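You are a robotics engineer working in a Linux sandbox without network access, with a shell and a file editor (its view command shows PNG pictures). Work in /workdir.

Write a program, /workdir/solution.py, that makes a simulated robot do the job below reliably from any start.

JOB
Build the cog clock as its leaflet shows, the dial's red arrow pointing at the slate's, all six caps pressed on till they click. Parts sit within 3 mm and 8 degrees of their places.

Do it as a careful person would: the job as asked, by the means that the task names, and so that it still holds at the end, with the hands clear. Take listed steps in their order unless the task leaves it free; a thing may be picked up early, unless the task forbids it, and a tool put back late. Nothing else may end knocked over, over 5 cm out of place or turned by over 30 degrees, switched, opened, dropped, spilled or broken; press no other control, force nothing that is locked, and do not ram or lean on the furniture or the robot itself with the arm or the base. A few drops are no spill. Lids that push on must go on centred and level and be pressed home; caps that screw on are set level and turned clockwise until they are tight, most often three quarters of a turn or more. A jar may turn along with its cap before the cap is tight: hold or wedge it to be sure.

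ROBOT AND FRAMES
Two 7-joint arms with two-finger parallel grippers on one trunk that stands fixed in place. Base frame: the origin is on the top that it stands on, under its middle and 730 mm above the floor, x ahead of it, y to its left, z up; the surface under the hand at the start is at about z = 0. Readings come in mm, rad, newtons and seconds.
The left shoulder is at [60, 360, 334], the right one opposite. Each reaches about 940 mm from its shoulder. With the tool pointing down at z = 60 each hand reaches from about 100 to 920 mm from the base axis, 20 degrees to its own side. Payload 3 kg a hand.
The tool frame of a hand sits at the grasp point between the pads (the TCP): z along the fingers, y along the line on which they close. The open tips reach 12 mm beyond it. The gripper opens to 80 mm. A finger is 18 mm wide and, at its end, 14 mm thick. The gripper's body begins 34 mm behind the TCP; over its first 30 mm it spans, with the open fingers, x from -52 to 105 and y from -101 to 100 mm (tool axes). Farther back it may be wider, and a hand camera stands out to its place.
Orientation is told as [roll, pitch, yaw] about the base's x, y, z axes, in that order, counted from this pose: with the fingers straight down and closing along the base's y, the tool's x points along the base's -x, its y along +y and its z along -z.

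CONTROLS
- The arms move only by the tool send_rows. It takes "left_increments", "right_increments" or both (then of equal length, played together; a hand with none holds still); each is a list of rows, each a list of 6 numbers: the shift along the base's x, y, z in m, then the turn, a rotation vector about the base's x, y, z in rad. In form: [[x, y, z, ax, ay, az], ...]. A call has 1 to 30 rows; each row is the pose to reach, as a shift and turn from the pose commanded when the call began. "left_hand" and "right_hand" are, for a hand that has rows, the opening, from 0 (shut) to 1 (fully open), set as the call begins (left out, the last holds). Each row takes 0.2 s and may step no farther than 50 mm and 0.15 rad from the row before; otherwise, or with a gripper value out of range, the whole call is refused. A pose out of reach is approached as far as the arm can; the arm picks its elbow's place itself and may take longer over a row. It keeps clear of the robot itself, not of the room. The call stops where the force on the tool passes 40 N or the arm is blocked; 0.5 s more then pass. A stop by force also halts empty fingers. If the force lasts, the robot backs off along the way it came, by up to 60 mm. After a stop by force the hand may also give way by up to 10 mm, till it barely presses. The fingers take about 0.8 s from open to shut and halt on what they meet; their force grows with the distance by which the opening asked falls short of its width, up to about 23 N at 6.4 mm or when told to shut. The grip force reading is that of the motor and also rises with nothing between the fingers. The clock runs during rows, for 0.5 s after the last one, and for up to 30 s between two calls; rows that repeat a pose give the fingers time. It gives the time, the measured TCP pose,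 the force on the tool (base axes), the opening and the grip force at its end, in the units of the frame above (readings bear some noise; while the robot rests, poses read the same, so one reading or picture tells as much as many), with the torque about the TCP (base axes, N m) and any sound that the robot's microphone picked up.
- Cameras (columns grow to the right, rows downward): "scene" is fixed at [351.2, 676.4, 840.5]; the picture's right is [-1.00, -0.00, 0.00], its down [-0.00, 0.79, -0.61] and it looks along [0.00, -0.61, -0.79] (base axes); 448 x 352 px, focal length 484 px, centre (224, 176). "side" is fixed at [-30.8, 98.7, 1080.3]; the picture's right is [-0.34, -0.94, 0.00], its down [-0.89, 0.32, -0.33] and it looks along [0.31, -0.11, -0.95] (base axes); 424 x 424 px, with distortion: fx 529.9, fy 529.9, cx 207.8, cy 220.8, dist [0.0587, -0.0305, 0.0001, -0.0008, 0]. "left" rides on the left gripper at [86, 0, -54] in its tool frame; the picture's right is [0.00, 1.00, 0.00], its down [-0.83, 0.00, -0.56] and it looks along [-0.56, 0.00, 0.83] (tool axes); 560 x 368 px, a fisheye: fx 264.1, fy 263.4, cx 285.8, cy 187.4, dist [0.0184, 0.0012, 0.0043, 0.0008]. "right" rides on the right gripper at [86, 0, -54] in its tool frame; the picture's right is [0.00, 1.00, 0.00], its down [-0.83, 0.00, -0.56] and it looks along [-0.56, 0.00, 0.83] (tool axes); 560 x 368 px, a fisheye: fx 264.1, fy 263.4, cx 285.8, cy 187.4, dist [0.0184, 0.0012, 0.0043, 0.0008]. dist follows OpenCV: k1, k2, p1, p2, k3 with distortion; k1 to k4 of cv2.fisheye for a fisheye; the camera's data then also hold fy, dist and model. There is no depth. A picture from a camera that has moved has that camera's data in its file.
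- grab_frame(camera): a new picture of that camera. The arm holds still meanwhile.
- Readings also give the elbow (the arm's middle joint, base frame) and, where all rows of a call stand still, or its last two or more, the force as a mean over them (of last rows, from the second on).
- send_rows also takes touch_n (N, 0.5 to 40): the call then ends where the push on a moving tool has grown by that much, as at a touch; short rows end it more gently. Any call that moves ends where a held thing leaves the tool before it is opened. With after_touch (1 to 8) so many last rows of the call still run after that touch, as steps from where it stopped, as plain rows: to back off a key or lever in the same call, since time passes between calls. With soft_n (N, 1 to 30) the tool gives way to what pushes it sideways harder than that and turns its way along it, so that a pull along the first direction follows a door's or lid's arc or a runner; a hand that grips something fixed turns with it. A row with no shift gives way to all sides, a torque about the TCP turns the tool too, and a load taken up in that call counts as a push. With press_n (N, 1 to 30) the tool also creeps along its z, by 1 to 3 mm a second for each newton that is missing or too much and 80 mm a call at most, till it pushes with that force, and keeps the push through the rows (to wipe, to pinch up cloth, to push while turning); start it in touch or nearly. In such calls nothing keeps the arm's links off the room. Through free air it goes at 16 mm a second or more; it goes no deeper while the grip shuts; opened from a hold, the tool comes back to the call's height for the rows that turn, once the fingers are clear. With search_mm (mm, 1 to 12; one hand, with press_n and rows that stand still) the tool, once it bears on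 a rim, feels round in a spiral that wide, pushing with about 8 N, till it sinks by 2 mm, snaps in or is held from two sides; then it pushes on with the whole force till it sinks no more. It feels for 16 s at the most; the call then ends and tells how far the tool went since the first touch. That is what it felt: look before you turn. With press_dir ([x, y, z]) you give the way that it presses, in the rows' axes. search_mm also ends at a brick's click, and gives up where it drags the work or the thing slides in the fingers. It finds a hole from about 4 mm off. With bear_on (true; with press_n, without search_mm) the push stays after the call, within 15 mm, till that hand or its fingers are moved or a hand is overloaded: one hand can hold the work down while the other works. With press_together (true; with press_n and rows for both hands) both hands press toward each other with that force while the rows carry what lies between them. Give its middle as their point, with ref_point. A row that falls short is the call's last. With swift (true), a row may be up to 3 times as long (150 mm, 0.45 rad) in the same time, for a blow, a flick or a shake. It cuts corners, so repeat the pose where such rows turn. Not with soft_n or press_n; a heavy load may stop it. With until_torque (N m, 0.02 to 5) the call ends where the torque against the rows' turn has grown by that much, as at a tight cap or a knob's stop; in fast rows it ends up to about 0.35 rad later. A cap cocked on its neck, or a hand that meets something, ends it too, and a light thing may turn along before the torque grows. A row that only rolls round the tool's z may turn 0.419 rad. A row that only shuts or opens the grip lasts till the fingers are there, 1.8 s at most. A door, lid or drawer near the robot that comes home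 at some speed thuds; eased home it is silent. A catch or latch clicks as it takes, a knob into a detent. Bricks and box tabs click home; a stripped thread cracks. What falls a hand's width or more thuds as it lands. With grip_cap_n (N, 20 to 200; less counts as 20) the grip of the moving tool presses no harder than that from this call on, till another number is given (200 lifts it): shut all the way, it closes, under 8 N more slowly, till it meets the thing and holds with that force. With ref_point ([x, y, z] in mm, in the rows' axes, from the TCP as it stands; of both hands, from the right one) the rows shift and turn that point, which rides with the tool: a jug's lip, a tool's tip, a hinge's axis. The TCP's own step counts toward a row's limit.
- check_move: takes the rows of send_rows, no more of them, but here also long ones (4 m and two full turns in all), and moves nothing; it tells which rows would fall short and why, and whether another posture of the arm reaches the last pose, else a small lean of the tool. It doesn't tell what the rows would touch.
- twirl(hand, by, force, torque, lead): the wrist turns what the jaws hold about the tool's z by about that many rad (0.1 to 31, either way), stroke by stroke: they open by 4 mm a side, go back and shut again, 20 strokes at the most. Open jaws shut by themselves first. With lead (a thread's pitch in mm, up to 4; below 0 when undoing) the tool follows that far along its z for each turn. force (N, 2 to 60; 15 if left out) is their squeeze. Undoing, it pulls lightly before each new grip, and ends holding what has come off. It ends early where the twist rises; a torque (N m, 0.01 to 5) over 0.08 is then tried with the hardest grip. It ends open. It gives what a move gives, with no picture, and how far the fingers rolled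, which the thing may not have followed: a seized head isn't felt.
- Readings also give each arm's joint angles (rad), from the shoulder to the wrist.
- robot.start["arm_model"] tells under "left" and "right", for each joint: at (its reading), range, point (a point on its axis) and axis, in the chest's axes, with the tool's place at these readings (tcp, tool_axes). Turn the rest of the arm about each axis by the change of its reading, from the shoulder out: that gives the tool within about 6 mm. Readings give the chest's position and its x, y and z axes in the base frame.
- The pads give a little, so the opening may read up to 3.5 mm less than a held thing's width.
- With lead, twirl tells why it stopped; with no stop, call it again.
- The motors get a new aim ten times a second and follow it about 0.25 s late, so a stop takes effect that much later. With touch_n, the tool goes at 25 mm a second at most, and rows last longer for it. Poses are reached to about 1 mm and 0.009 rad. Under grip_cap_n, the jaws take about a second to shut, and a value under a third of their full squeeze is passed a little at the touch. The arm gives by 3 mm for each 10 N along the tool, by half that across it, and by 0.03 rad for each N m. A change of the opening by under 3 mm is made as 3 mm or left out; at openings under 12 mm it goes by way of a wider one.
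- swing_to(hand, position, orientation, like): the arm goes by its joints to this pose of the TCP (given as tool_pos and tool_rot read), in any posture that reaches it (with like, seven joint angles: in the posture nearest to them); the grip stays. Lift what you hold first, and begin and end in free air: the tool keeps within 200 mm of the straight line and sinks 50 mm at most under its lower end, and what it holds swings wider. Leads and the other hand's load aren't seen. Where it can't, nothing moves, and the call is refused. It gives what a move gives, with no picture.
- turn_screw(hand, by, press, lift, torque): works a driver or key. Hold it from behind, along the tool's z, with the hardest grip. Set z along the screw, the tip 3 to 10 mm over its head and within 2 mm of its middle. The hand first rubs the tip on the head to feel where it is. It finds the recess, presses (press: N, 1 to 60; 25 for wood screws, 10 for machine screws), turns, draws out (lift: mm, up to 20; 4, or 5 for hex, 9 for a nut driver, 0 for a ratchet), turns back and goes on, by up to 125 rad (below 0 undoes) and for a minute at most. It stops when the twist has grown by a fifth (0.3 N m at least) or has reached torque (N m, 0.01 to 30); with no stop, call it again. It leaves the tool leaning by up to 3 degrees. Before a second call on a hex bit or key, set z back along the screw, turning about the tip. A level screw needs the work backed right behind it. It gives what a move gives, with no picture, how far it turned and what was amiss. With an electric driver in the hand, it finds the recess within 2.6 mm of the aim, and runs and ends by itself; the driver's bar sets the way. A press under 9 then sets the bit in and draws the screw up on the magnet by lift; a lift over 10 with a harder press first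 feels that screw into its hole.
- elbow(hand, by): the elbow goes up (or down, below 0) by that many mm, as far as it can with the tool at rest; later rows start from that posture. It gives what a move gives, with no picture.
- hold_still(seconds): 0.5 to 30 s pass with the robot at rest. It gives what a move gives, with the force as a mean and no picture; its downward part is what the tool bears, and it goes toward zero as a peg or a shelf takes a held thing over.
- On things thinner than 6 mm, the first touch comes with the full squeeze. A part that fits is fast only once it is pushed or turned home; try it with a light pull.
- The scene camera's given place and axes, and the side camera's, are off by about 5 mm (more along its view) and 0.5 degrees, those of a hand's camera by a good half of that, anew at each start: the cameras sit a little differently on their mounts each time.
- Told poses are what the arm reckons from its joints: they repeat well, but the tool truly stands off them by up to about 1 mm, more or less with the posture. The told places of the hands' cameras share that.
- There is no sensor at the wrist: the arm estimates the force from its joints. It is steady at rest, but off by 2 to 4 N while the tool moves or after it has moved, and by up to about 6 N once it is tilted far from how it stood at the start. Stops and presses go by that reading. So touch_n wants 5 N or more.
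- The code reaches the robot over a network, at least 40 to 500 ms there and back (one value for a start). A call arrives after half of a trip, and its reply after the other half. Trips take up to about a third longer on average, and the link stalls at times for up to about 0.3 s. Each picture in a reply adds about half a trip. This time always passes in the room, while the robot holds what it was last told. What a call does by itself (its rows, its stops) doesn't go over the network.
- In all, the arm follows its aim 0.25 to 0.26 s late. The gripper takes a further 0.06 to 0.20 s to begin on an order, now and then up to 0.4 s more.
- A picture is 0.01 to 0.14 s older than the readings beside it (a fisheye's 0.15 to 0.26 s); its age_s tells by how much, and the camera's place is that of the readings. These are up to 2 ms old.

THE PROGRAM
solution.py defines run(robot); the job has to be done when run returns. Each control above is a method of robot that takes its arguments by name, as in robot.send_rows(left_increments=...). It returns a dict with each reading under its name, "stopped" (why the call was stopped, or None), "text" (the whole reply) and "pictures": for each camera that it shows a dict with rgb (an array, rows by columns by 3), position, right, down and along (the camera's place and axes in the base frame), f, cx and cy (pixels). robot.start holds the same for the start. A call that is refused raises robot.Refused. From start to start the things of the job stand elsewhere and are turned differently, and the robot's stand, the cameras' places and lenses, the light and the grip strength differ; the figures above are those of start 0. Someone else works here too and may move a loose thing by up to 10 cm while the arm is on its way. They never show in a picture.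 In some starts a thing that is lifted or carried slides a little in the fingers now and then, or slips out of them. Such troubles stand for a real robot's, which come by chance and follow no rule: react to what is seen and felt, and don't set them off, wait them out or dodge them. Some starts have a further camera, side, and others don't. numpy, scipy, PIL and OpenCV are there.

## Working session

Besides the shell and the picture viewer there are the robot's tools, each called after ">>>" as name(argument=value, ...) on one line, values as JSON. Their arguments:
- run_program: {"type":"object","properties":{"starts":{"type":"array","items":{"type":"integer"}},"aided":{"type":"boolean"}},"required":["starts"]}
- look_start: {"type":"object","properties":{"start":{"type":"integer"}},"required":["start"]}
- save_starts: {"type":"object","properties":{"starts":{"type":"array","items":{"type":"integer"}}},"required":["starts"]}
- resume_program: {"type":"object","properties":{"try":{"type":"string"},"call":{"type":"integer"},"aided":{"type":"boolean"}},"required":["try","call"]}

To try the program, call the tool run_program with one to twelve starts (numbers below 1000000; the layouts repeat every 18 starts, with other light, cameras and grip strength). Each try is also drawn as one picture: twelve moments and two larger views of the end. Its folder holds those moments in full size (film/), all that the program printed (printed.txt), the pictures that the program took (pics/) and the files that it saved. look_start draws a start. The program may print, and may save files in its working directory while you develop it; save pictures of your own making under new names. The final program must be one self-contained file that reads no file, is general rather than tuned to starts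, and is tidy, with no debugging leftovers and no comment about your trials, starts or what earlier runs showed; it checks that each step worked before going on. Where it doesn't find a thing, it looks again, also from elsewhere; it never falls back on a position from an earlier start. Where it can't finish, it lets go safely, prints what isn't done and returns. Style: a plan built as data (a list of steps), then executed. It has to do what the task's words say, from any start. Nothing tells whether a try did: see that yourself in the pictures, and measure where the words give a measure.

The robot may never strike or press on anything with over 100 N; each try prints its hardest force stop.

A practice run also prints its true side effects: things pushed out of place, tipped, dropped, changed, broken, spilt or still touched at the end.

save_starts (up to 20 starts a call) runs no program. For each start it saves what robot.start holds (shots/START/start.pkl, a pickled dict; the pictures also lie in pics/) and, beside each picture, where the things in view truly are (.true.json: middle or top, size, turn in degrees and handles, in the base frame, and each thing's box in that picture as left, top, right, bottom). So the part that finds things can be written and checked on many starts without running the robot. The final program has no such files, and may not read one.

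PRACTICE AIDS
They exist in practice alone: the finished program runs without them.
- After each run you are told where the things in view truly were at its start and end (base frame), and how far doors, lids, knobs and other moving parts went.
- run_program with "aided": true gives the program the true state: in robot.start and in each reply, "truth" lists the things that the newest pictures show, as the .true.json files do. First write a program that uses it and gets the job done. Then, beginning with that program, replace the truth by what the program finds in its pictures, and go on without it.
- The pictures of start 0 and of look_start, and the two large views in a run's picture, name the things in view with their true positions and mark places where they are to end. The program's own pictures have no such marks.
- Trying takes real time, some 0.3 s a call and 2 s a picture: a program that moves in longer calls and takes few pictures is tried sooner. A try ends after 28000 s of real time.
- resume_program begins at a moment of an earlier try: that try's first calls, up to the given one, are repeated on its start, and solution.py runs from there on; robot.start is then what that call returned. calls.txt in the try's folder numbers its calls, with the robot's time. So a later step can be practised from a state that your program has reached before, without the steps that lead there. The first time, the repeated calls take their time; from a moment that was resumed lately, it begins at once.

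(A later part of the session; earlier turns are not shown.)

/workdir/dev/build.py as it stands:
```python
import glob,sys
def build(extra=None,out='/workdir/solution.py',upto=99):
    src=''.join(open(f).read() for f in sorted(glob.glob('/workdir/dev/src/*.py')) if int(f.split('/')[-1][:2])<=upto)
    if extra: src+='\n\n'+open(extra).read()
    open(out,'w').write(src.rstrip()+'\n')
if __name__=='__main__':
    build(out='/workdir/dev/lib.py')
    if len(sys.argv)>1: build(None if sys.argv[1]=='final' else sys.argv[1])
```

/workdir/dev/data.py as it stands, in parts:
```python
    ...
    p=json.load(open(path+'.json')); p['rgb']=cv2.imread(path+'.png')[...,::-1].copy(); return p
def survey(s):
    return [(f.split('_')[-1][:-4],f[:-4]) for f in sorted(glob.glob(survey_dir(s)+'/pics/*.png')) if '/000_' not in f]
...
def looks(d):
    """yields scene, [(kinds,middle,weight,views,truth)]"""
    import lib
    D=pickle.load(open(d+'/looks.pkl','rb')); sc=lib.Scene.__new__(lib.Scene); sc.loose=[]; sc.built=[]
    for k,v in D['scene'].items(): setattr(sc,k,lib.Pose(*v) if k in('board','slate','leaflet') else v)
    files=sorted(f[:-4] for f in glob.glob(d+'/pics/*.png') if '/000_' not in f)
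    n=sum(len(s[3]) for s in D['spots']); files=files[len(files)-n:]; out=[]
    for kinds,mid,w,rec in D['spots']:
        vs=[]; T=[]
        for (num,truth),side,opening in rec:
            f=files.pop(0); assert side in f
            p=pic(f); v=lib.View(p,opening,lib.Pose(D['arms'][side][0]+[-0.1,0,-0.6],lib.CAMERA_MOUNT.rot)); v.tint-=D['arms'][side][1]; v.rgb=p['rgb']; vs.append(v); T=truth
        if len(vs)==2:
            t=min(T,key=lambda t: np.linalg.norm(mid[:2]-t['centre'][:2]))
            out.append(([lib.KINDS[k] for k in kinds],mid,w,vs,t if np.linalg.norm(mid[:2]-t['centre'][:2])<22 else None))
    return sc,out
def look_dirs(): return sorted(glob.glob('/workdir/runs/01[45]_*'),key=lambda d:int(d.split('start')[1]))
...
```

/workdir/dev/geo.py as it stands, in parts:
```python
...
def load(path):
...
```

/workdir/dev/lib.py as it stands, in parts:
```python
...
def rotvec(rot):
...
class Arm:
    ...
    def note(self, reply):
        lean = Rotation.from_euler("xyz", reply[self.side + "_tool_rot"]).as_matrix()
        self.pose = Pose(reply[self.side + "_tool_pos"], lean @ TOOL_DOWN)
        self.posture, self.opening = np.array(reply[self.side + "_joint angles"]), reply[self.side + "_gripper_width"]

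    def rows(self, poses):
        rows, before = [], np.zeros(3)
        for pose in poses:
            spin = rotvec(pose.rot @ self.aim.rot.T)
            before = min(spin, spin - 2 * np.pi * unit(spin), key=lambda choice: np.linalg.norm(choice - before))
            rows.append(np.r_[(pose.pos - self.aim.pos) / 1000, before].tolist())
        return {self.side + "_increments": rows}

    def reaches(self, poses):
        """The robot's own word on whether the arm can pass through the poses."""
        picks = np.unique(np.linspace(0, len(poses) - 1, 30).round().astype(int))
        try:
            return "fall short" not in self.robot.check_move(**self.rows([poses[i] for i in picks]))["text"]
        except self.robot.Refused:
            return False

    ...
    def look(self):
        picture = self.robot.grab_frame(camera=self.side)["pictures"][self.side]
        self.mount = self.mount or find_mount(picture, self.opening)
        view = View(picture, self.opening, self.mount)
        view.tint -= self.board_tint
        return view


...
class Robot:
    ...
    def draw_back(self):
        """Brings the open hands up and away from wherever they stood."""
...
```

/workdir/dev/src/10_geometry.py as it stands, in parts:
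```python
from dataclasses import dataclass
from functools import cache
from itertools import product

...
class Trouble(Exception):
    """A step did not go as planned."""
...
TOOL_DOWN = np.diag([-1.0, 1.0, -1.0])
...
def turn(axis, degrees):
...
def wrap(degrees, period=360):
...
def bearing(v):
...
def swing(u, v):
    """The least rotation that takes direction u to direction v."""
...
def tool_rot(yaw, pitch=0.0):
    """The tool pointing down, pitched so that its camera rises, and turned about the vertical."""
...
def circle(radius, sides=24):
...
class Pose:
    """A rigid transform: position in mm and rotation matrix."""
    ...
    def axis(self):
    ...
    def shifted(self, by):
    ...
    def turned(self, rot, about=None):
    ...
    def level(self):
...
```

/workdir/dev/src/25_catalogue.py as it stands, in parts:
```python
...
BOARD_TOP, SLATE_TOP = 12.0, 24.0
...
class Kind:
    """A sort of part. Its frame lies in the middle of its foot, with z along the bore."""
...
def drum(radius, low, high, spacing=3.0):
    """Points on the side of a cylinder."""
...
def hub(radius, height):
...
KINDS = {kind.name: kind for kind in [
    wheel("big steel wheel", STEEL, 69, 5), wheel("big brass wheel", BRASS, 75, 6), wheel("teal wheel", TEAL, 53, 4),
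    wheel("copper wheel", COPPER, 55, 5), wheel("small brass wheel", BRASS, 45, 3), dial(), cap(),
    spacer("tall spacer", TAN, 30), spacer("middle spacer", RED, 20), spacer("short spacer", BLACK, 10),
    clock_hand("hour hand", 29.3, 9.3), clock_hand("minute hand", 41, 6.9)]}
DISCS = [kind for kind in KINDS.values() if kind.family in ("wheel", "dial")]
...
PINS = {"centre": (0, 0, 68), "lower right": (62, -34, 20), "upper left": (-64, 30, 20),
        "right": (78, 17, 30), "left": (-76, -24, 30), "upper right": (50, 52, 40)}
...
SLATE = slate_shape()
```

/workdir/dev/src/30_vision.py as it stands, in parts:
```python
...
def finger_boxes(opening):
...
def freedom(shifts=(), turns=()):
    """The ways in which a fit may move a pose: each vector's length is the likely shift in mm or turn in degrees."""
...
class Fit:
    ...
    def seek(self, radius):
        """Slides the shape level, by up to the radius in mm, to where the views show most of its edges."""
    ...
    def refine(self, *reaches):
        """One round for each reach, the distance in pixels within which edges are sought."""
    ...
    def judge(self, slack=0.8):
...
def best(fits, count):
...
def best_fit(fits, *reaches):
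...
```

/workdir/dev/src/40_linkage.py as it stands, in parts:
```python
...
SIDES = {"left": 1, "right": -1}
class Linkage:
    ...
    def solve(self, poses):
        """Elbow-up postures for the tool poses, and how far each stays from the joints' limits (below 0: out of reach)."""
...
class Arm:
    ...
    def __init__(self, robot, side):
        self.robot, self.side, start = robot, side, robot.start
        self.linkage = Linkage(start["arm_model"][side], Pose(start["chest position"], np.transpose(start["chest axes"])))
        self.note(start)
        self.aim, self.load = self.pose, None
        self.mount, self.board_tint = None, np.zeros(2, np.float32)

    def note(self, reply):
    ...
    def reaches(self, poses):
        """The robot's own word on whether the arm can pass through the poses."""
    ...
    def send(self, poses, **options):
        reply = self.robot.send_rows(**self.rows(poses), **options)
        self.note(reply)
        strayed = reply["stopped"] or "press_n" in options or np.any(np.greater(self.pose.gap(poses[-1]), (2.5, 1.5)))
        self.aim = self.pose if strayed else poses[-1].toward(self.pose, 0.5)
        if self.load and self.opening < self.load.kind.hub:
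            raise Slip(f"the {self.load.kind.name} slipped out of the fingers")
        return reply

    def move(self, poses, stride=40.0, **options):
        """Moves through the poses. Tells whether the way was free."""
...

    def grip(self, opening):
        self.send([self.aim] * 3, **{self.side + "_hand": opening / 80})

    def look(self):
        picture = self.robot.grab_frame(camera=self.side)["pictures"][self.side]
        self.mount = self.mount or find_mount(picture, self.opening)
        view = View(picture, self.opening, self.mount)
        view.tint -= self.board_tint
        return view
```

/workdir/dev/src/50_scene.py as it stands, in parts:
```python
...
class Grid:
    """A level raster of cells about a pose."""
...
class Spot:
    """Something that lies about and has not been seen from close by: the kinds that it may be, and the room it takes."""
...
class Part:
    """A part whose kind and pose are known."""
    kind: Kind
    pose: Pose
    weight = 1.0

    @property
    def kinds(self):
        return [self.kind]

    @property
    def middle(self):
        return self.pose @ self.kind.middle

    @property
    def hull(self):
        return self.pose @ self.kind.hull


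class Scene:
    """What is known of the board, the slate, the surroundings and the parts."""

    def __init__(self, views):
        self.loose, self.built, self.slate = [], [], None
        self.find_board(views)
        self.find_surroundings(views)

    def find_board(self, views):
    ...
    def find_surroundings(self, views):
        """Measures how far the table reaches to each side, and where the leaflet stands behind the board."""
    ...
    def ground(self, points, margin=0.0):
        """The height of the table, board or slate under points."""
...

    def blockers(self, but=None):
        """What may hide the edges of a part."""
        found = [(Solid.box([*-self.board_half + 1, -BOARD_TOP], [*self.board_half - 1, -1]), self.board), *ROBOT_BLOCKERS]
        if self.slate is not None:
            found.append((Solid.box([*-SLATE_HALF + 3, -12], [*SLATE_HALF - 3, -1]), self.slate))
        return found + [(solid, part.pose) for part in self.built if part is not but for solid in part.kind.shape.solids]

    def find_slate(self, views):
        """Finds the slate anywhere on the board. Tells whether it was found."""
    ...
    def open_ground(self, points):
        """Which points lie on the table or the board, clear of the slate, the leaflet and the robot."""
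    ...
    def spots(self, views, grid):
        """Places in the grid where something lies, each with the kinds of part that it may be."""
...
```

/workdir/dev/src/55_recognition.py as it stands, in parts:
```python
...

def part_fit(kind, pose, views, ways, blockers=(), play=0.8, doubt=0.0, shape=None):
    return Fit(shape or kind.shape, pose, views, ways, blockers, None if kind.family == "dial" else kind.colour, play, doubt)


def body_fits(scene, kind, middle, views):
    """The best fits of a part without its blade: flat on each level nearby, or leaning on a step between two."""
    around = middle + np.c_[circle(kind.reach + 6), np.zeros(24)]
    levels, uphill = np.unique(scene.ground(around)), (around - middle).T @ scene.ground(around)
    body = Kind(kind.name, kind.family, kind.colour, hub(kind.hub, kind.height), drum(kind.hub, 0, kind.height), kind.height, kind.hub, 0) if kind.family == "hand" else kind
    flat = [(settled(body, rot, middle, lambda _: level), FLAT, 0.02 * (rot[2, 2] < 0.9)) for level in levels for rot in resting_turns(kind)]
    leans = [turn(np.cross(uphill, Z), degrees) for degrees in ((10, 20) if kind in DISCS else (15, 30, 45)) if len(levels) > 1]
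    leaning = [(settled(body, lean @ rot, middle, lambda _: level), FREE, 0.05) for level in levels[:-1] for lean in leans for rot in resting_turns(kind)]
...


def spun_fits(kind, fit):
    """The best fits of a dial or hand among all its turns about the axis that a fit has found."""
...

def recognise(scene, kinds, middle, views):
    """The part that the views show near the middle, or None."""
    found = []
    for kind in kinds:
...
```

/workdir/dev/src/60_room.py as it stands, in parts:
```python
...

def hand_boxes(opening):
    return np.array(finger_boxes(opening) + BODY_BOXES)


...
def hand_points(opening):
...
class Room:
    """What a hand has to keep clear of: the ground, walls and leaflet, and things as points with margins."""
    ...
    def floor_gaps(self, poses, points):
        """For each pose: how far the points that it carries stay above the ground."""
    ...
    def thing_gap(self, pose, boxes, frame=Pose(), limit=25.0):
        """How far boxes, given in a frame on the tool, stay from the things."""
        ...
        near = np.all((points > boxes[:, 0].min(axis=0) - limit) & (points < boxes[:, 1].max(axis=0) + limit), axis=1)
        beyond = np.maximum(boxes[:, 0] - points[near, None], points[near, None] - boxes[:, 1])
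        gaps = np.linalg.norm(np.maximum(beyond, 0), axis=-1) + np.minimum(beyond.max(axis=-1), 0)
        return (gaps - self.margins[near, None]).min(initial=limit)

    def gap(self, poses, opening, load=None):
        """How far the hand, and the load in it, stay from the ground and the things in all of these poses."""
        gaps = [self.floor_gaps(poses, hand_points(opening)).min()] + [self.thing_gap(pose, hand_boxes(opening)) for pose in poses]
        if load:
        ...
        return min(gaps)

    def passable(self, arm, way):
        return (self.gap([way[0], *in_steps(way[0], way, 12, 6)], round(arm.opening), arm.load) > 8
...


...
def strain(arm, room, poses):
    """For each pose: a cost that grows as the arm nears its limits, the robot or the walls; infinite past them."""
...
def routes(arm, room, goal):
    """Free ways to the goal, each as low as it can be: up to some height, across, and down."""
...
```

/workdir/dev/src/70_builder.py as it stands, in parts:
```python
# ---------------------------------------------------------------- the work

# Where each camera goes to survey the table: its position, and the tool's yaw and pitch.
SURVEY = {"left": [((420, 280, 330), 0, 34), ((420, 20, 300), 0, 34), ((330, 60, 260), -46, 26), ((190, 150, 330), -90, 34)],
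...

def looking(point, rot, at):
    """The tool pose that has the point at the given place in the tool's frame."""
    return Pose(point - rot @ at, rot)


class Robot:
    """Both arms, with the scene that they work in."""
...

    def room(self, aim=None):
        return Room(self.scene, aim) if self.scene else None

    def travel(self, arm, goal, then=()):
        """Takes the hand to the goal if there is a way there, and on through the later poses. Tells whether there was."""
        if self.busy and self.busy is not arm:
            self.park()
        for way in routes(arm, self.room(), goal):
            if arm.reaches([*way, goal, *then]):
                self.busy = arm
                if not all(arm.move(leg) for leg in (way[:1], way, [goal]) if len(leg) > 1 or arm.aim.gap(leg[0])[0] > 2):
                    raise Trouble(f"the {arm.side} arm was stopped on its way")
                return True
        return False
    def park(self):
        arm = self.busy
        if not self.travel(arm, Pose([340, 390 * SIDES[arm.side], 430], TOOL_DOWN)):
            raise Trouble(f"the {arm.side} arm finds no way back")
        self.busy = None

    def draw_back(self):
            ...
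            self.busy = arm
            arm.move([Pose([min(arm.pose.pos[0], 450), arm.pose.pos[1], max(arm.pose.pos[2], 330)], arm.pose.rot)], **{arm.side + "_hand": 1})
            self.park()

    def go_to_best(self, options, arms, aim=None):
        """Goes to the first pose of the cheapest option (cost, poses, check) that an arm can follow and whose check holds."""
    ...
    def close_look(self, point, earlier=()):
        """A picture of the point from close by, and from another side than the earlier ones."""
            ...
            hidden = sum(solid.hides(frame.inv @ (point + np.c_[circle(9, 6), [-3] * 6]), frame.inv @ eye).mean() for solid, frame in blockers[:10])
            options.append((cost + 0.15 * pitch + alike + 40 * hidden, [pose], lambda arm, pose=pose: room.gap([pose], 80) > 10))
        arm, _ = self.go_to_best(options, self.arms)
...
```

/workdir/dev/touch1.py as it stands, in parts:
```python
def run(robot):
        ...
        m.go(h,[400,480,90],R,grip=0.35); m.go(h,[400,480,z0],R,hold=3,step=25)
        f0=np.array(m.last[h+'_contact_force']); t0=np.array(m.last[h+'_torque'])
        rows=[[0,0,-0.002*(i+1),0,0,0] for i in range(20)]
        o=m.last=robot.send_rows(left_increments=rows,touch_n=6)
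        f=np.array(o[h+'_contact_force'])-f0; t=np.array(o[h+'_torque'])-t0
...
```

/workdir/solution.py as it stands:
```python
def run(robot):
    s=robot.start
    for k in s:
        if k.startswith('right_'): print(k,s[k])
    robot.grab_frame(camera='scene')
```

```bash
cd /workdir && python - <<'E'
p='dev/src/55_recognition.py'; s=open(p).read()
a=s.index('def recognise(')
s=s[:a]+'''def convincing(kind, fit):
    return fit.share > (0.27 if kind.colour.dark else 0.38)


def recognise(scene, kinds, middle, views):
    """The part that the views show near the middle, or None."""
    found = []
    for kind in kinds:
        fits = body_fits(scene, kind, middle, views)
        if kind.period == 360:
            fits = [spun for fit in fits[:2] for spun in spun_fits(kind, fit)]
        fits += [part_fit(kind, fit.pose, views, FREE, fit.blockers, doubt=0.05).refine(5, 4, 3, 3, 2, 2).judge() for fit in best(fits, 3)]
        for fit in fits:
            hull = fit.pose @ kind.hull
            if convincing(kind, fit) and np.min(hull[:, 2] - scene.ground(hull, -4)) > -4:
                found.append((fit.net, Part(kind, fit.pose)))
    return max(found, key=lambda entry: entry[0])[1].head_up() if found else None
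'''
s=s.replace(', play=0.8, doubt=0.0, shape=None):\n    return Fit(shape or kind.shape,',', play=0.8, doubt=0.0):\n    return Fit(kind.shape,')
s=s.replace('''    body = Kind(kind.name, kind.family, kind.colour, hub(kind.hub, kind.height), drum(kind.hub, 0, kind.height), kind.height, kind.hub, 0) if kind.family == "hand" else kind
''','''    body = replace(kind, shape=hub(kind.hub, kind.height), hull=drum(kind.hub, 0, kind.height)) if kind.family == "hand" else kind
''')
open(p,'w').write(s)

p='dev/src/10_geometry.py'; s=open(p).read()
s=s.replace('import dataclass','import dataclass, replace')
open(p,'w').write(s)

p='dev/src/50_scene.py'; s=open(p).read()
s=s.replace('''    @property
    def middle(self):
        return self.pose @ self.kind.middle

    @property
    def hull(self):
        return self.pose @ self.kind.hull
''','''    @property
    def middle(self):
        return self.pose @ self.kind.core

    @property
    def hull(self):
        return self.pose @ self.kind.hull

    def carried(self, by):
        return Part(self.kind, by @ self.pose)

    def head_up(self):
        """A spacer is alike at both ends, so the upper one counts as its head."""
        flipped = self.kind.family == "spacer" and self.pose.tilt > 90
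        return Part(self.kind, self.pose.turned(turn(self.pose.rot[:, 0], 180), self.middle)) if flipped else self
''')
s=s.replace('''        self.loose, self.built, self.slate = [], [], None
        self.find_board(views)
        self.find_surroundings(views)
''','''        self.loose, self.seated, self.slate = [], [], None
        self.find_board(views)
        self.find_surroundings(views)

    @property
    def built(self):
        return [part.carried(self.slate) for part in self.seated]
''')
s=s.replace("def blockers(self, but=None):","def blockers(self):").replace("for part in self.built if part is not but for solid","for part in self.built for solid")
open(p,'w').write(s)
p='dev/data.py'; s=open(p).read(); s=s.replace('sc.built=[]','sc.seated=[]'); open(p,'w').write(s)
p='dev/src/25_catalogue.py'; s=open(p).read()
s=s.replace('''    @property
    def middle(self):
        return (self.hull.min(axis=0) + self.hull.max(axis=0)) / 2

''','')
open(p,'w').write(s)

p='dev/src/40_linkage.py'; s=open(p).read()
s=s.replace('''    def grip(self, opening):
''','''    def swing_to(self, pose):
        """Goes by the joints, through free air, to the pose with the elbow up."""
        lean = Rotation.from_matrix(pose.rot @ TOOL_DOWN).as_euler("xyz")
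        reply = self.robot.swing_to(hand=self.side, position=pose.pos.tolist(), orientation=lean.tolist(), like=self.linkage.solve([pose])[0][0].tolist())
        self.note(reply)
        self.aim = self.pose
        if reply["stopped"]:
            raise Trouble(f"the {self.side} arm was stopped on its way")

    def raise_elbow(self):
        if abs(self.posture[2]) > 0.5:
            self.note(self.robot.elbow(hand=self.side, by=200))

    def grip(self, opening):
''')
open(p,'w').write(s)

p='dev/src/60_room.py'; s=open(p).read()
s=s.replace('''def hand_boxes(opening):
    return np.array(finger_boxes(opening) + BODY_BOXES)
''','''def hand_boxes(opening, berth=0.0):
    """The fingers and the body of the hand, the body widened by the berth."""
    return np.array(finger_boxes(opening) + [(low - berth * (X + Y), high + berth * (X + Y)) for low, high in BODY_BOXES])


def boxes_gaps(boxes, points):
    """How far each point lies outside all of the boxes."""
    beyond = np.maximum(boxes[:, 0] - points[:, None], points[:, None] - boxes[:, 1])
    return (np.linalg.norm(np.maximum(beyond, 0), axis=-1) + np.minimum(beyond.max(axis=-1), 0)).min(axis=1)
''')
s=s.replace('''        beyond = np.maximum(boxes[:, 0] - points[near, None], points[near, None] - boxes[:, 1])
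        gaps = np.linalg.norm(np.maximum(beyond, 0), axis=-1) + np.minimum(beyond.max(axis=-1), 0)
        return (gaps - self.margins[near, None]).min(initial=limit)
''','''        return (boxes_gaps(boxes, points[near]) - self.margins[near]).min(initial=limit)
''')
s=s.replace("self.thing_gap(pose, hand_boxes(opening)) for","self.thing_gap(pose, hand_boxes(opening, 4)) for")
open(p,'w').write(s)

p='dev/src/70_builder.py'; s=open(p).read()
s=s.replace('''def looking(point, rot, at):
    """The tool pose that has the point at the given place in the tool's frame."""
    return Pose(point - rot @ at, rot)


''','')
s=s.replace('''        if self.busy and self.busy is not arm:
            self.park()
        for way in routes(arm, self.room(), goal):
            if arm.reaches([*way, goal, *then]):
                self.busy = arm
''','''        if self.busy is not arm:
            self.park()
            self.busy = arm
            arm.swing_to(GATES[arm.side])
        arm.raise_elbow()
        for way in routes(arm, self.room(), goal):
            if arm.reaches([*way, goal, *then]):
''')
s=s.replace('''        arm = self.busy
        if not self.travel(arm, Pose([340, 390 * SIDES[arm.side], 430], TOOL_DOWN)):
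            raise Trouble(f"the {arm.side} arm finds no way back")
        self.busy = None
''','''        """Takes the busy arm out of the other's way."""
        arm = self.busy
        if arm:
            if not self.travel(arm, GATES[arm.side]):
                raise Trouble(f"the {arm.side} arm finds no way back")
            arm.swing_to(PARKED[arm.side])
            self.busy = None
''')
s=s.replace('''            self.busy = arm
            arm.move([Pose([min(arm.pose.pos[0], 450), arm.pose.pos[1], max(arm.pose.pos[2], 330)], arm.pose.rot)], **{arm.side + "_hand": 1})
            self.park()
''','''            arm.move([Pose([min(arm.pose.pos[0], 450), arm.pose.pos[1], max(arm.pose.pos[2], 330)], arm.pose.rot)], **{arm.side + "_hand": 1})
            arm.swing_to(PARKED[arm.side])
''')
a=s.index('    def go_to_best('); b=s.index('    def survey(')
s=s[:a]+'''    def go_to_best(self, options, arms):
        """Starts on the cheapest option that an arm can follow, and returns the arm and the option's poses.

        An option is (cost, pose, plan): the pose is about where it ends, and plan(arm) gives its poses or None.
        """
        room, ends, ranked = self.room(), [pose for _, pose, _ in options], []
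        for arm in arms if options else ():
            detour = [0.03 * arm.aim.gap(end)[1] if arm is self.busy else 8 for end in ends]
            astray = [0.05 * max(0, 100 - SIDES[arm.side] * end.pos[1]) for end in ends]
            costs = strain(arm, room, ends) + detour + astray + [cost for cost, _, _ in options]
            ranked += [(cost, plan, arm) for cost, (_, _, plan) in zip(costs, options) if np.isfinite(cost)]
        plans = ((arm, plan(arm)) for _, plan, arm in sorted(ranked, key=lambda entry: entry[0]))
        for arm, poses in islice(((arm, poses) for arm, poses in plans if poses), 40):
            if self.travel(arm, poses[0], poses[1:]):
                return arm, poses
        return None, None

'''+s[b:]
s=s.replace('''            options.append((cost + 0.15 * pitch + alike + 40 * hidden, [pose], lambda arm, pose=pose: room.gap([pose], 80) > 10))''','''            options.append((cost + 0.15 * pitch + alike + 40 * hidden, pose, partial(room.clear_way, [pose], 80, 10)))''')
s=s.replace('''# Where each camera goes''','''GATES = {side: Pose([410, 200 * sign, 230], TOOL_DOWN) for side, sign in SIDES.items()}
PARKED = {side: Pose([340, 390 * sign, 430], TOOL_DOWN) for side, sign in SIDES.items()}

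# Where each camera goes''')
s=s.replace("# ---------------------------------------------------------------- the work","# ---------------------------------------------------------------- moving about")
s=s.replace('''    def room(self, aim=None):
        return Room(self.scene, aim) if self.scene else None''','''    def room(self):
        return Room(self.scene) if self.scene else None''')
open(p,'w').write(s)
import os; os.rename(p,'dev/src/70_robot.py')

p='dev/src/10_geometry.py'; s=open(p).read()
s=s.replace('import cache','import cache, partial').replace('import product','import islice, product')
s+='''

def looking(point, rot, at):
    """The pose, turned so, that has the point at the given place in its own frame."""
    return Pose(point - rot @ at, rot)
'''
open(p,'w').write(s)
p='dev/src/60_room.py'; s=open(p).read()
s=s.replace('''    def passable(''','''    def clear_way(self, poses, opening, margin, _arm=None):
        """The poses if the hand keeps the margin in all of them, else None."""
        return poses if all(self.gap([pose], opening) > margin for pose in reversed(poses)) else None

    def passable(''')
open(p,'w').write(s)
E
cat > dev/src/65_grasps.py <<'E'


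# ---------------------------------------------------------------- ways to hold a part

OPENING = 27
PITCH_RANGE = (-33, 52)


@cache
def hub_places(kind, pitch, sideways):
    """Places between the pads for the middle of the hub, at this pitch of the tool to its axis, as (cost, place)."""
    line = np.linspace(-kind.core, kind.core, 41) @ tool_rot(0, pitch)
    places = []
    for x, z in product((-6, -3, 0, 3, 6) if sideways else (0,), np.arange(-3.5, 23, 1.5 if sideways else 1)):
        points = line + [x, 0, z]
        covered = (np.abs(points[:, 0]) < 8.5) & (np.abs(points[:, 2] - 3) < 9)
        length = covered.mean() * kind.height
        if length > 3.5:
            places.append((2 * max(0, 7 - length) + 0.5 * abs(x) + 0.2 * np.linalg.norm(line[covered].mean(axis=0)), np.array([x, 0, z])))
    return sorted(places, key=lambda entry: entry[0])


def approaches(part, pitches, aligned):
    """Spins about the part's axis, and pitches to it, for fingers that close across the hub about level.

    The given pitches count from the part's axis if aligned, else from the vertical.
    """
    down = part.pose.rot.T @ -Z
    for spin in bearing(down) + np.arange(0, 360, 15):
        x, y, z = turn(Z, -spin) @ down
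        if abs(y) < 0.52:
            yield from ((spin, round(pitch + (not aligned) * np.degrees(np.arctan2(-x, -z))), pitch) for pitch in pitches)


def holds(room, part, spin, pitch, sideways):
    """Tool poses with the hub between the pads that are clear of the ground and of the part's brim, as (cost, pose)."""
    kind, rot = part.kind, part.pose.rot @ tool_rot(spin, pitch)
    places = hub_places(kind, pitch, sideways)
    poses = [looking(part.middle, rot, place) for _, place in places]
    fingers = np.array(finger_boxes(2 * kind.hub) + finger_boxes(OPENING))
    for (cost, _), pose, floor in zip(places, poses, room.floor_gaps(poses, hand_points(OPENING))):
        if floor > 1 and boxes_gaps(fingers, (pose.inv @ part.pose) @ kind.brim).min(initial=9) > 1.2:
            yield cost + max(0, 2.4 - floor), pose


def way_in(pose, back=30):
    return [pose.shifted(-distance * pose.axis) for distance in np.linspace(back, 0, 4)]


def set_down(load):
    """The best way to put a load down on level ground at the origin, upright if it can be, as (cost, tool pose)."""
    kind, ways = load.kind, [(np.inf, None)]
    pitch = np.degrees(np.arctan2(load.pose.axis[0], -load.pose.axis[2]))
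    tipping = np.degrees(np.arctan2(kind.hub, kind.height / 2))
    for rest, cost in (0, 0), (90, 60), (-90, 60), (180, 0 if kind.family == "spacer" else 120):
        lying, wanted = abs(rest) == 90, wrap(pitch + rest)
        lean = abs(wanted - np.clip(wanted, *PITCH_RANGE))
        tool = looking(np.zeros(3), tool_rot(0, np.clip(wanted, *PITCH_RANGE)), load.middle)
        height = max(-(tool @ load.hull)[:, 2].min(), 1.5 - (tool @ hand_points(OPENING))[:, 2].min())
        fall = height - (kind.hub if lying else kind.height / 2)
        if lean < 0.65 * (90 - tipping if lying else tipping) and fall < 5:
            ways.append((cost + 0.4 * lean + 3 * fall, tool.shifted(height * Z)))
    return min(ways, key=lambda way: way[0])
E
cat > dev/src/80_builder.py <<'E'


# ---------------------------------------------------------------- the work


@dataclass(frozen=True)
class Step:
    """A part, the pin that it goes on, and its turn from the slate's arrow, anticlockwise in degrees."""
    part: str
    pin: str
    yaw: float = 0.0

    @property
    def kind(self):
        return KINDS[self.part]


HOVER = 8.0


class Builder(Robot):
    """Finds parts, takes them up and puts them on their pins."""

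    def take_stock(self):
        views = self.survey()
        self.scene = scene = self.scene or Scene(views)
        if not scene.find_slate(views) and not scene.slate:
            raise Trouble("the slate is not in sight")
        scene.loose = scene.spots(views, Grid(scene.board, scene.table_low, scene.table_high, 2.0))

    def examine(self, spot, kinds):
        """Looks at a spot from two sides, and notes the part that is there or that none is."""
        first = self.close_look(spot.middle)
        part = recognise(self.scene, kinds, spot.middle, [first, self.close_look(spot.middle, [first])])
        self.scene.loose.remove(spot)
        if part:
            apart = [np.linalg.norm((part.hull - thing.middle)[:, :2], axis=1).min() > 4 for thing in self.scene.loose]
            self.scene.loose = [*compress(self.scene.loose, apart), part]
        return part

    def find(self, kind):
        for round_ in range(3):
            if round_ or not self.scene:
                self.take_stock()
            near = self.busy.aim.pos if self.busy else self.scene.slate.pos
            for thing in sorted(self.scene.loose, key=lambda t: (isinstance(t, Spot), np.linalg.norm(t.middle - near) - 1000 * t.weight)):
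                if thing in self.scene.loose and (kind in thing.kinds or round_ == 2):
                    part = thing if isinstance(thing, Part) else self.examine(thing, list({kind, *thing.kinds}))
                    if part and part.kind is kind:
                        return part
        raise Trouble(f"no {kind.name} is to be found")

    def place_of(self, step):
        """The step's part at its place, in the slate's frame."""
        x, y, _ = PINS[step.pin]
        below = sum(part.kind.height for part in self.scene.seated if np.hypot(*(part.pose.pos[:2] - (x, y))) < 1)
        return Part(step.kind, Pose([x, y, below], turn(Z, step.yaw)))

    def seatings(self, step, load):
        """The tool's ways down the pin with this load, one for each turn at which the part looks the same."""
        place = self.place_of(step).pose
        rise = Z * (PINS[step.pin][2] - place.pos[2] + HOVER)
        ends = [self.scene.slate @ place @ Pose(rot=turn(Z, yaw)) @ load.pose.inv for yaw in np.arange(0, 360, step.kind.period or 15)]
        return [[end.shifted(rise), end] for end in ends]

    def can_seat(self, arm, room, step, load):
        ways = self.seatings(step, load)
        costs = strain(arm, room, [way[-1] for way in ways])
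        return any(cost < 25 and room.clear_way(way, OPENING, 1) for cost, way in zip(costs, ways))

    def grasps_to_seat(self, part, step):
        """Options of taking the part so that it can go straight onto its pin."""
        def plan(choices, arm):
            ways = (room.clear_way(way_in(pose), OPENING, 1) for _, pose in choices)
            return next((way for way in ways if way and self.can_seat(arm, room, step, part.carried(way[-1].inv))), None)

        room = Room(self.scene, part)
        if part.pose.tilt < (30 if part.kind in DISCS else 6):
            for spin, pitch, _ in approaches(part, (0, 12, -12, 25), aligned=True):
                if choices := sorted(holds(room, part, spin, pitch, sideways=False), key=lambda choice: choice[0]):
                    yield choices[0][0] + 0.6 * abs(pitch), choices[0][1], partial(plan, choices)

    def grasps_to_shift(self, part):
        """Options of taking the part so that it can be put down elsewhere, as nearly upright as may be."""
        def plan(choices, _arm):
            return next(filter(None, (room.clear_way(way_in(pose), OPENING, 1) for _, pose in choices)), None)

        room = Room(self.scene, part)
        for spin, pitch, lean in approaches(part, (-34, -30, -22, -12, 0, 15, 30, 40, 46, 50, 53, 56), aligned=False):
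            choices = [(cost + set_down(part.carried(pose.inv))[0], pose) for cost, pose in holds(room, part, spin, pitch, sideways=True)]
            if choices := sorted((choice for choice in choices if np.isfinite(choice[0])), key=lambda choice: choice[0])[:10]:
                yield choices[0][0] + 0.05 * abs(lean), choices[0][1], partial(plan, choices)

    def take(self, part, options):
        """Takes the part up by the best of the options. Returns the arm that holds it, or None if none will do."""
        arm, way = self.go_to_best(list(options), self.arms)
        if not arm:
            return None
        kind = part.kind
        arm.grip(OPENING)
        fit = part_fit(kind, part.pose, [arm.look()], freedom([3 * X, 3 * Y], [2 * Z]), self.scene.blockers(), play=0)
        self.scene.loose.remove(part)
        if not convincing(kind, fit.seek(4).refine(3, 2, 2).judge()):
            raise Trouble(f"the {kind.name} is no longer where it was")
        self.scene.loose.append(spot := Spot([kind], part.middle, part.hull, 2.0))
        part = Part(kind, fit.pose)
        way = [pose.shifted((part.middle - spot.middle) * (X + Y)) for pose in way]
        arm.move(way[:1])
        if not arm.move(way[1:], touch_n=9) and arm.pose.gap(way[-1])[0] > 2:
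            arm.move(way[:1])
            raise Trouble(f"the fingers met something on their way to the {kind.name}")
        arm.grip(0)
        if abs(arm.opening - 2 * kind.hub + 1) > 2:
            arm.grip(OPENING)
            arm.move(way[:1])
            raise Trouble(f"the fingers did not close on the hub of the {kind.name}")
        self.scene.loose.remove(spot)
        held = part.carried(arm.pose.inv)
        arm.load = Part(kind, held.pose.turned(swing(held.pose.axis, held.pose.axis * (X + Z)), held.middle).shifted(-held.middle * Y))
        arm.move([arm.aim.shifted(25 * Z)], stride=12)
        return arm

    def free_places(self, kind, near):
        """Points on level ground with room around them for a part and for the fingers."""
        scene = self.scene
        points = Grid(scene.board, scene.table_low, scene.table_high, 20.0).points.reshape(-1, 3)
        points[:, 2] = scene.ground(points)
        around = points[:, None] + np.c_[circle(kind.reach + 30, 12), np.zeros(12)]
        points = points[np.all(scene.open_ground(around) & (scene.ground(around) == around[..., 2]), axis=1)]
        things = self.room().points
        space = np.array([np.linalg.norm((things - point)[:, :2], axis=1).min() for point in points]) - kind.reach
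        costs = 0.02 * np.linalg.norm(points - near, axis=1) + 0.5 * np.maximum(60 - space, 0) + 0.2 * np.maximum(np.abs(points[:, 0] - 390) - 110, 0)
        return [(costs[i], points[i]) for i in np.argsort(costs)[:40] if space[i] > 15]

    def put_aside(self, arm):
        """Puts the load down at a free place, upright if it can be."""
        room, load, (_, tool) = self.room(), arm.load, set_down(arm.load)
        if not tool:
            raise Trouble(f"the {load.kind.name} can't be put down as it is held")
        options = []
        for (cost, point), yaw in product(self.free_places(load.kind, arm.aim.pos), range(0, 360, 30)):
            end = Pose(point, turn(Z, yaw)) @ tool
            options.append((cost, end, partial(room.clear_way, [end.shifted(25 * Z), end], OPENING, 1)))
        _, way = self.go_to_best(options, [arm])
        if not way:
            raise Trouble(f"there is no place to put the {load.kind.name} down")
        arm.move([way[-1].shifted(-0.5 * Z)], touch_n=6)
        part = load.carried(arm.pose)
        arm.let_go(OPENING + 8)
        self.scene.loose.append(Spot([part.kind], part.middle, part.hull, 2.0))
        arm.move([way_in(arm.aim.shifted(10 * Z), 35)[0]], stride=12)

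    def check_load(self, arm, view):
        """Sees how the load sits in the fingers."""
        kind, tool = arm.load.kind, view.tool
        pose, (x, y, z) = tool @ arm.load.pose, tool.rot.T
        spin = [6 * pose.axis] if kind.period else []
        firm = part_fit(kind, pose, [view], freedom([2 * x, 0.5 * y, 0.4 * z], [0.5 * y, *spin]), play=0).refine(5, 4, 3, 2, 2).judge()
        guesses = [pose.turned(turn(y, degrees), tool.pos + 8 * z).shifted(-sunk * Z) for degrees in (-14, 0, 14) for sunk in (0, 3)]
        slid = best_fit([part_fit(kind, guess, [view], freedom([3 * x, 0.5 * y, 3 * z], [10 * y, *spin]), play=0, doubt=0.08) for guess in guesses], 6, 5, 4, 3, 2, 2)
        fit = best([firm, slid], 1)[0]
        self.debug_load(arm, view, firm, slid)
        if not convincing(kind, fit):
            raise Trouble(f"the {kind.name} is not seen in the fingers")
        arm.load = Part(kind, tool.inv @ fit.pose)

    def check_slate(self, view, load=None):
        """The slate's pose as this view has it. The slate's place on the board is brought up to date as well."""
        scene = self.scene
        parts = scene.built + [load] * bool(load)
        blockers = [(solid, part.pose) for part in parts for solid in part.kind.shape.solids]
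        fit = Fit(SLATE, scene.slate, [view], freedom([3 * X, 3 * Y, Z], [0.4 * X, 0.4 * Y, Z]), blockers).refine(8, 6, 4, 3, 2, 2).judge()
        self.debug_slate(view, fit)
        if fit.share < 0.25:
            scene.loose = []
            raise Trouble("the slate is no longer where it was")
        scene.slate = Pose([*fit.pose.pos[:2], SLATE_TOP], turn(Z, fit.pose.yaw))
        return fit.pose

    def push_on(self, arm, end):
        """Lowers the load over the pin to the end pose. Tells whether it got there, and for a cap whether it clicked."""
        is_cap = arm.load.kind.family == "cap"
        arm.sounds = ""
        arm.move([end.shifted(-0.5 * Z)], touch_n=6)
        for force in (20, 30) if is_cap else (8,):
            if "snap" not in arm.sounds if is_cap else arm.pose.pos[2] > end.pos[2] + 1.5:
                arm.send([arm.aim] * 5, press_n=force, search_mm=4, press_dir=[0, 0, -1])
        return "snap" in arm.sounds if is_cap else arm.pose.pos[2] < end.pos[2] + 2

    def seat(self, arm, step):
        """Puts the load on its pin and lets go of it."""
        room = self.room()
        options = [(0, way[-1], partial(room.clear_way, way, OPENING, 1)) for way in self.seatings(step, arm.load)]
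        if not self.go_to_best(options, [arm])[0]:
            raise Trouble(f"the {step.part} can't be brought to its pin as it is held")
        for _ in range(3):
            view = arm.look()
            self.check_load(arm, view)
            seen = self.check_slate(view, arm.load.carried(view.tool))
            error = (seen @ PINS[step.pin] - self.scene.slate @ PINS[step.pin]) * (X + Y)
            above, end = (pose.shifted(error) for pose in min(self.seatings(step, arm.load), key=lambda way: arm.aim.gap(way[0])[1]))
            if self.room().gap([end], OPENING) < -0.5:
                raise Trouble(f"the {step.part} has slid too far in the fingers")
            arm.move([above])
            if done := self.push_on(arm, end):
                arm.let_go(OPENING)
            arm.move([Pose([*arm.aim.pos[:2], above.pos[2] + 10 * done], arm.aim.rot)], stride=12)
            if done:
                return
        raise Trouble(f"the {step.part} does not go onto its pin")

    def confirm(self, arm, step):
        """Sees that the part sits at its place."""
        view, place = arm.look(), self.place_of(step)
        seen = self.check_slate(view, place.carried(self.scene.slate)) @ place.pose
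        ways = freedom([0.4 * X, 0.4 * Y, 3 * Z], [8 * Z] if step.kind.period else [])
        fit = part_fit(step.kind, seen, [view], ways, self.scene.blockers(), play=0).refine(6, 4, 3, 2, 2).judge()
        self.debug_confirm(step, view, seen, fit)
        self.scene.seated.append(place)

    def recover(self):
        """Brings the busy hand clear, and puts down what it still holds."""
        arm = self.busy
        if arm:
            if arm.load and arm.opening < arm.load.kind.hub:
                arm.load = None
            arm.move([arm.aim.shifted(30 * Z)], stride=12)
            if arm.load:
                self.put_aside(arm)

    def carry_out(self, step):
        for _ in range(8):
            try:
                part = self.find(step.kind)
                if arm := self.take(part, self.grasps_to_seat(part, step)):
                    self.seat(arm, step)
                    return self.confirm(arm, step)
                if not (arm := self.take(part, self.grasps_to_shift(part))):
                    raise Trouble(f"no hand can get at the {step.part}")
                self.put_aside(arm)
            except Trouble as trouble:
                print(f"{step.part}: {trouble}")
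                self.recover()
        raise Trouble(f"the {step.part} could not be put on the {step.pin} pin")
E
cat > dev/src/90_plan.py <<'E'


PLAN = [
    Step("big steel wheel", "lower right"),
    Step("big brass wheel", "upper left"),
    Step("tall spacer", "centre"),
    Step("middle spacer", "upper right"),
    Step("short spacer", "left"),
    Step("short spacer", "right"),
    Step("teal wheel", "right"),
    Step("copper wheel", "left"),
    Step("small brass wheel", "upper right"),
    Step("cap", "lower right"),
    Step("cap", "upper left"),
    Step("cap", "left"),
    Step("cap", "right"),
    Step("cap", "upper right"),
    Step("dial", "centre"),
    Step("hour hand", "centre", 57.5),
    Step("minute hand", "centre", -60),
    Step("cap", "centre"),
]
E
python - <<'E'
p='/workdir/dev/src/40_linkage.py'; s=open(p).read()
s=s.replace('''        self.mount, self.board_tint = None, np.zeros(2, np.float32)''','''        self.mount, self.board_tint, self.sounds = None, np.zeros(2, np.float32), ""''')
s=s.replace('''        self.note(reply)
        strayed''','''        self.note(reply)
        self.sounds += reply["text"].partition("heard")[2].partition("\\n")[0]
        strayed''')
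s=s.replace('''    def look(self):''','''    def let_go(self, opening):
        self.load = None
        self.grip(opening)

    def look(self):''')
open(p,'w').write(s)
p='/workdir/dev/src/10_geometry.py'; s=open(p).read()
s=s.replace('import islice','import compress, islice')
open(p,'w').write(s)
E
grep -rn "heard" runs/*/printed.txt runs/*/calls.txt | head -5; head -c 1500 runs/015_start0/printed.txt; head -5 runs/015_start0/calls.txt | cut -c1-200
```

```text
runs/007_start1/printed.txt:37:rel [0, 0, 0] {'press_n': 20, 'search_mm': 4} -> [392.1, 64.4, 51.5] [-0.002, 0.0, -1.996] F [-1.9, -0.1, -1.6] w 14.8 30.8 stopped in row 2 (left hand): it sank and bears again, or is held from two sides; the commanded pose is now the measured one 74.5 ['the left tool went since the first touch: [-2.5, -0.5, -1.0]', 'heard: snap', 'stopped in row 2 (left hand): it sank and bears again, or is held from two sides; the commanded pose is now the measured one']
spots 18 fails 3
1 1.8 s send_rows
2 2.0 s check_move
3 5.7 s send_rows
4 6.9 s send_rows
5 7.1 s check_move
```

```bash
cd /workdir && cat > dev/dbg.py <<'E'
import time,pickle
LOG=open('log.txt','w')
def log(*a): print(*a,file=LOG,flush=True)
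def r1(v): return np.round(v,1).tolist()
class Spy:
    def __init__(s,robot): s.r=robot; s.start=robot.start; s.Refused=robot.Refused; s.truth=[]; s.n=0; s.pic=0
    def __getattr__(s,name):
        def call(**k):
            try: o=getattr(s.r,name)(**k)
            except s.Refused as e: s.n+=1; log('  #',s.n,name,'REFUSED',str(e)[:200]); raise
            s.n+=1
            if name=='grab_frame': s.truth=o.get('truth') or []; s.pic+=1
            side='left' if 'left_increments' in k or k.get('hand')=='left' else 'right'
            opts={a:b for a,b in k.items() if 'increments' not in a and a not in('position','orientation','like','press_dir')}
            if name=='check_move':
                if 'fall short' in o['text']: log('  #',s.n,'check',o['text'][:130].replace('\n',' '))
            elif name!='grab_frame' and (o.get('stopped') or 'heard' in o['text'] or 'press_n' in k or name=='elbow'):
                log('  #',s.n,name,opts,r1(o[side+'_tool_pos']),'F',r1(o[side+'_contact_force']),'w',o[side+'_gripper_width'],(o.get('stopped') or '').replace('; the commanded pose is now the measured one','')[:150],[l for l in o['text'].split('\n') if 'heard' in l or 'went since' in l])
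            return o
        return call
class Dbg(Builder):
    def true(s,kind,mid):
        T=[t for t in s.spy.truth if kind.name in t['name']]
        t=min(T,key=lambda t:np.linalg.norm(mid-t['centre']),default=None)
        return t if t and np.linalg.norm(mid-t['centre'])<25 else None
    def err(s,kind,pose):
        m=pose@((kind.hull.min(0)+kind.hull.max(0))/2); t=s.true(kind,m)
        return f"e{r1(m-t['centre'])} tilt {pose.tilt:.0f}/{t['tilt']} ey {wrap(pose.yaw-t['yaw'],kind.period) if kind.period else 0:.1f}" if t else f"tilt {pose.tilt:.0f}"
    def examine(s,spot,kinds):
        p=super().examine(spot,kinds); log(' examine',s.spy.n,r1(spot.middle),'->',p and (p.kind.name,r1(p.middle),s.err(p.kind,p.pose))); return p
    def take_stock(s):
        super().take_stock(); log(' stock',s.spy.n,len(s.scene.loose),'slate',r1(s.scene.slate.pos),round(s.scene.slate.yaw,1))
    def take(s,part,options):
        t=time.process_time(); options=list(options); arm=super().take(part,options)
        log(' take',s.spy.n,part.kind.name,len(options),arm and (arm.side,arm.opening,'hub at',r1(arm.load.middle),'tooltilt',round(180-arm.pose.tilt),'yaw',round(bearing(-arm.pose.rot[:,0]))),f'{time.process_time()-t:.0f}s'); return arm
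    def put_aside(s,arm):
        load=arm.load; super().put_aside(arm); log(' aside',s.spy.n,r1(s.scene.loose[-1].middle),'tilt',round(load.carried(arm.pose).pose.tilt))
    def debug_load(s,arm,view,firm,slid):
        k=arm.load.kind; was=view.tool@arm.load.pose
        d=lambda f:f"sh{f.share:.2f} net{f.net:.0f} d{r1((f.pose@k.core-was@k.core)@view.tool.rot)} r{r1(np.degrees(rotvec(f.pose.rot@was.rot.T))@view.tool.rot)}"
        log('  load',s.spy.n,'firm',d(firm),s.err(k,firm.pose),'| slid',d(slid),'SLID' if slid.net>firm.net else '')
    def debug_slate(s,view,fit):
        log('  slate',f"sh{fit.share:.2f} d{r1(fit.pose.pos-s.scene.slate.pos)} yaw {fit.pose.yaw:.1f} tilt {fit.pose.tilt:.1f}")
    def push_on(s,arm,end):
        ok=super().push_on(arm,end); log('  push',s.spy.n,ok,r1(arm.pose.pos-end.pos)); return ok
    def debug_confirm(s,step,view,seen,fit):
        log('  confirm',s.spy.n,f"sh{fit.share:.2f} d{r1(fit.pose.pos-seen.pos)} dyaw {wrap(fit.pose.yaw-seen.yaw):.1f}",s.err(step.kind,fit.pose))
def run(robot):
    spy=Spy(robot); b=Dbg(spy); b.spy=spy
    try:
        b.draw_back()
        for step in PLAN:
            log('STEP',spy.n,step.part,step.pin,f'cpu {time.process_time():.0f}')
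            b.carry_out(step)
        b.park()
        print('done')
    except Trouble as t: print('FAILED',t); log('FAILED',t)
E
sed -i 's/                print(f"{step.part}: {trouble}")/                print(f"{step.part}: {trouble}"); log("  TROUBLE", trouble)/' dev/src/80_builder.py
python dev/build.py dev/dbg.py && python -m pyflakes solution.py 2>/dev/null | head; python -c "
import sys; sys.path.insert(0,'dev')
from lib import *
import data,time
sc,L=data.looks(data.look_dirs()[3])
class B(Builder):
    def __init__(s): s.scene=sc; s.busy=None
b=B()
for kinds,mid,w,vs,t in L:
    if t and (t['tilt']>0 or 'steel' in t['name']):
        p=recognise(sc,kinds,mid,vs); sc.loose=[p]
        t0=time.time(); o=list(b.grasps_to_seat(p,PLAN[0])); t1=time.time(); o2=list(b.grasps_to_shift(p)); print(p.kind.name,len(o),len(o2),t1-t0,time.time()-t1,sorted(round(c) for c,_,_ in o2)[:10])
print(len(b.free_places(p.kind,p.middle)))
"
```

```text
tall spacer 0 20 0.0006554126739501953 0.6367402076721191 [6, 8, 8, 9, 10, 11, 12, 13, 13, 15]
cap 0 138 0.0006313323974609375 1.6557276248931885 [64, 65, 65, 65, 66, 66, 66, 66, 66, 67]
big steel wheel 72 239 0.7510459423065186 4.944892883300781 [2, 2, 2, 2, 2, 2, 2, 2, 2, 2]
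40
```

>>> run_program(starts=[1], aided=true)

```text
start 1: the program ran to its end; ended at 909 s after 531 calls; force stops 0; side effects: none; picture: runs/017_start1/film.png
truly, at the start (base frame, mm): slate plaque middle [365.0, 0.0, 52.0], turned -90.0 degrees; big brass wheel middle [472.0, 306.0, 18.0], turned 164.0 degrees; copper wheel middle [460.0, 200.0, 18.0], turned -90.0 degrees; short spacer middle [135.0, 211.0, 5.0], turned -165.0 degrees; big steel wheel middle [489.0, -315.0, 18.0], turned -92.0 degrees; teal wheel middle [476.0, -168.0, 18.0], turned 128.0 degrees; short spacer middle [218.0, 118.0, 17.0], turned 50.0 degrees; small brass wheel middle [330.0, 203.0, 18.0], turned -180.0 degrees; middle spacer middle [227.0, 327.0, 22.0], turned -142.0 degrees; tall spacer middle [154.0, 118.0, 15.0], turned 146.0 degrees; clock dial middle [335.0, -292.0, 18.0], turned -90.0 degrees; hour hand middle [147.0, -41.0, 5.0], turned -101.0 degrees; minute hand middle [140.0, 61.0, 5.0], turned -33.0 degrees; pearl cap middle [237.0, 165.0, 18.0], turned -90.0 degrees; pearl cap middle [143.0, -162.0, 6.0], turned 113.0 degrees; pearl cap middle [65.0, 158.0, 6.0], turned 98.0 degrees
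truly, at the end (base frame, mm): slate plaque middle [360.0, -12.0, 52.0], turned -93.0 degrees; big brass wheel middle [394.0, 51.0, 30.0], turned 147.0 degrees; copper wheel middle [428.0, 251.0, 18.0], turned -156.0 degrees; short spacer middle [373.0, -90.0, 29.0], turned 110.0 degrees; big steel wheel middle [323.0, -71.0, 30.0], turned -96.0 degrees; teal wheel middle [373.0, -90.0, 40.0], turned 88.0 degrees; short spacer middle [341.0, 66.0, 29.0], turned 116.0 degrees; small brass wheel middle [330.0, 203.0, 18.0], turned -180.0 degrees; middle spacer middle [410.0, -64.0, 34.0], turned -148.0 degrees; tall spacer middle [360.0, -11.0, 39.0], turned 155.0 degrees; clock dial middle [335.0, -292.0, 18.0], turned -90.0 degrees; hour hand middle [147.0, -41.0, 5.0], turned -101.0 degrees; minute hand middle [140.0, 61.0, 5.0], turned -33.0 degrees; pearl cap middle [237.0, 165.0, 18.0], turned -90.0 degrees; pearl cap middle [143.0, -162.0, 6.0], turned 113.0 degrees; pearl cap middle [65.0, 158.0, 6.0], turned 98.0 degrees
tall spacer: the tall spacer can't be brought to its pin as it is held
short spacer: the short spacer can't be brought to its pin as it is held
copper wheel: the copper wheel is not seen in the fingers
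copper wheel: the copper wheel is not seen in the fingers
copper wheel: the copper wheel is not seen in the fingers
copper wheel: the copper wheel is not seen in the fingers
copper wheel: the copper wheel is not seen in the fingers
copper wheel: the copper wheel is not seen in the fingers
copper wheel: the copper wheel is not seen in the fingers
copper wheel: the copper wheel is not seen in the fingers
FAILED the copper wheel could not be put on the left pin
```

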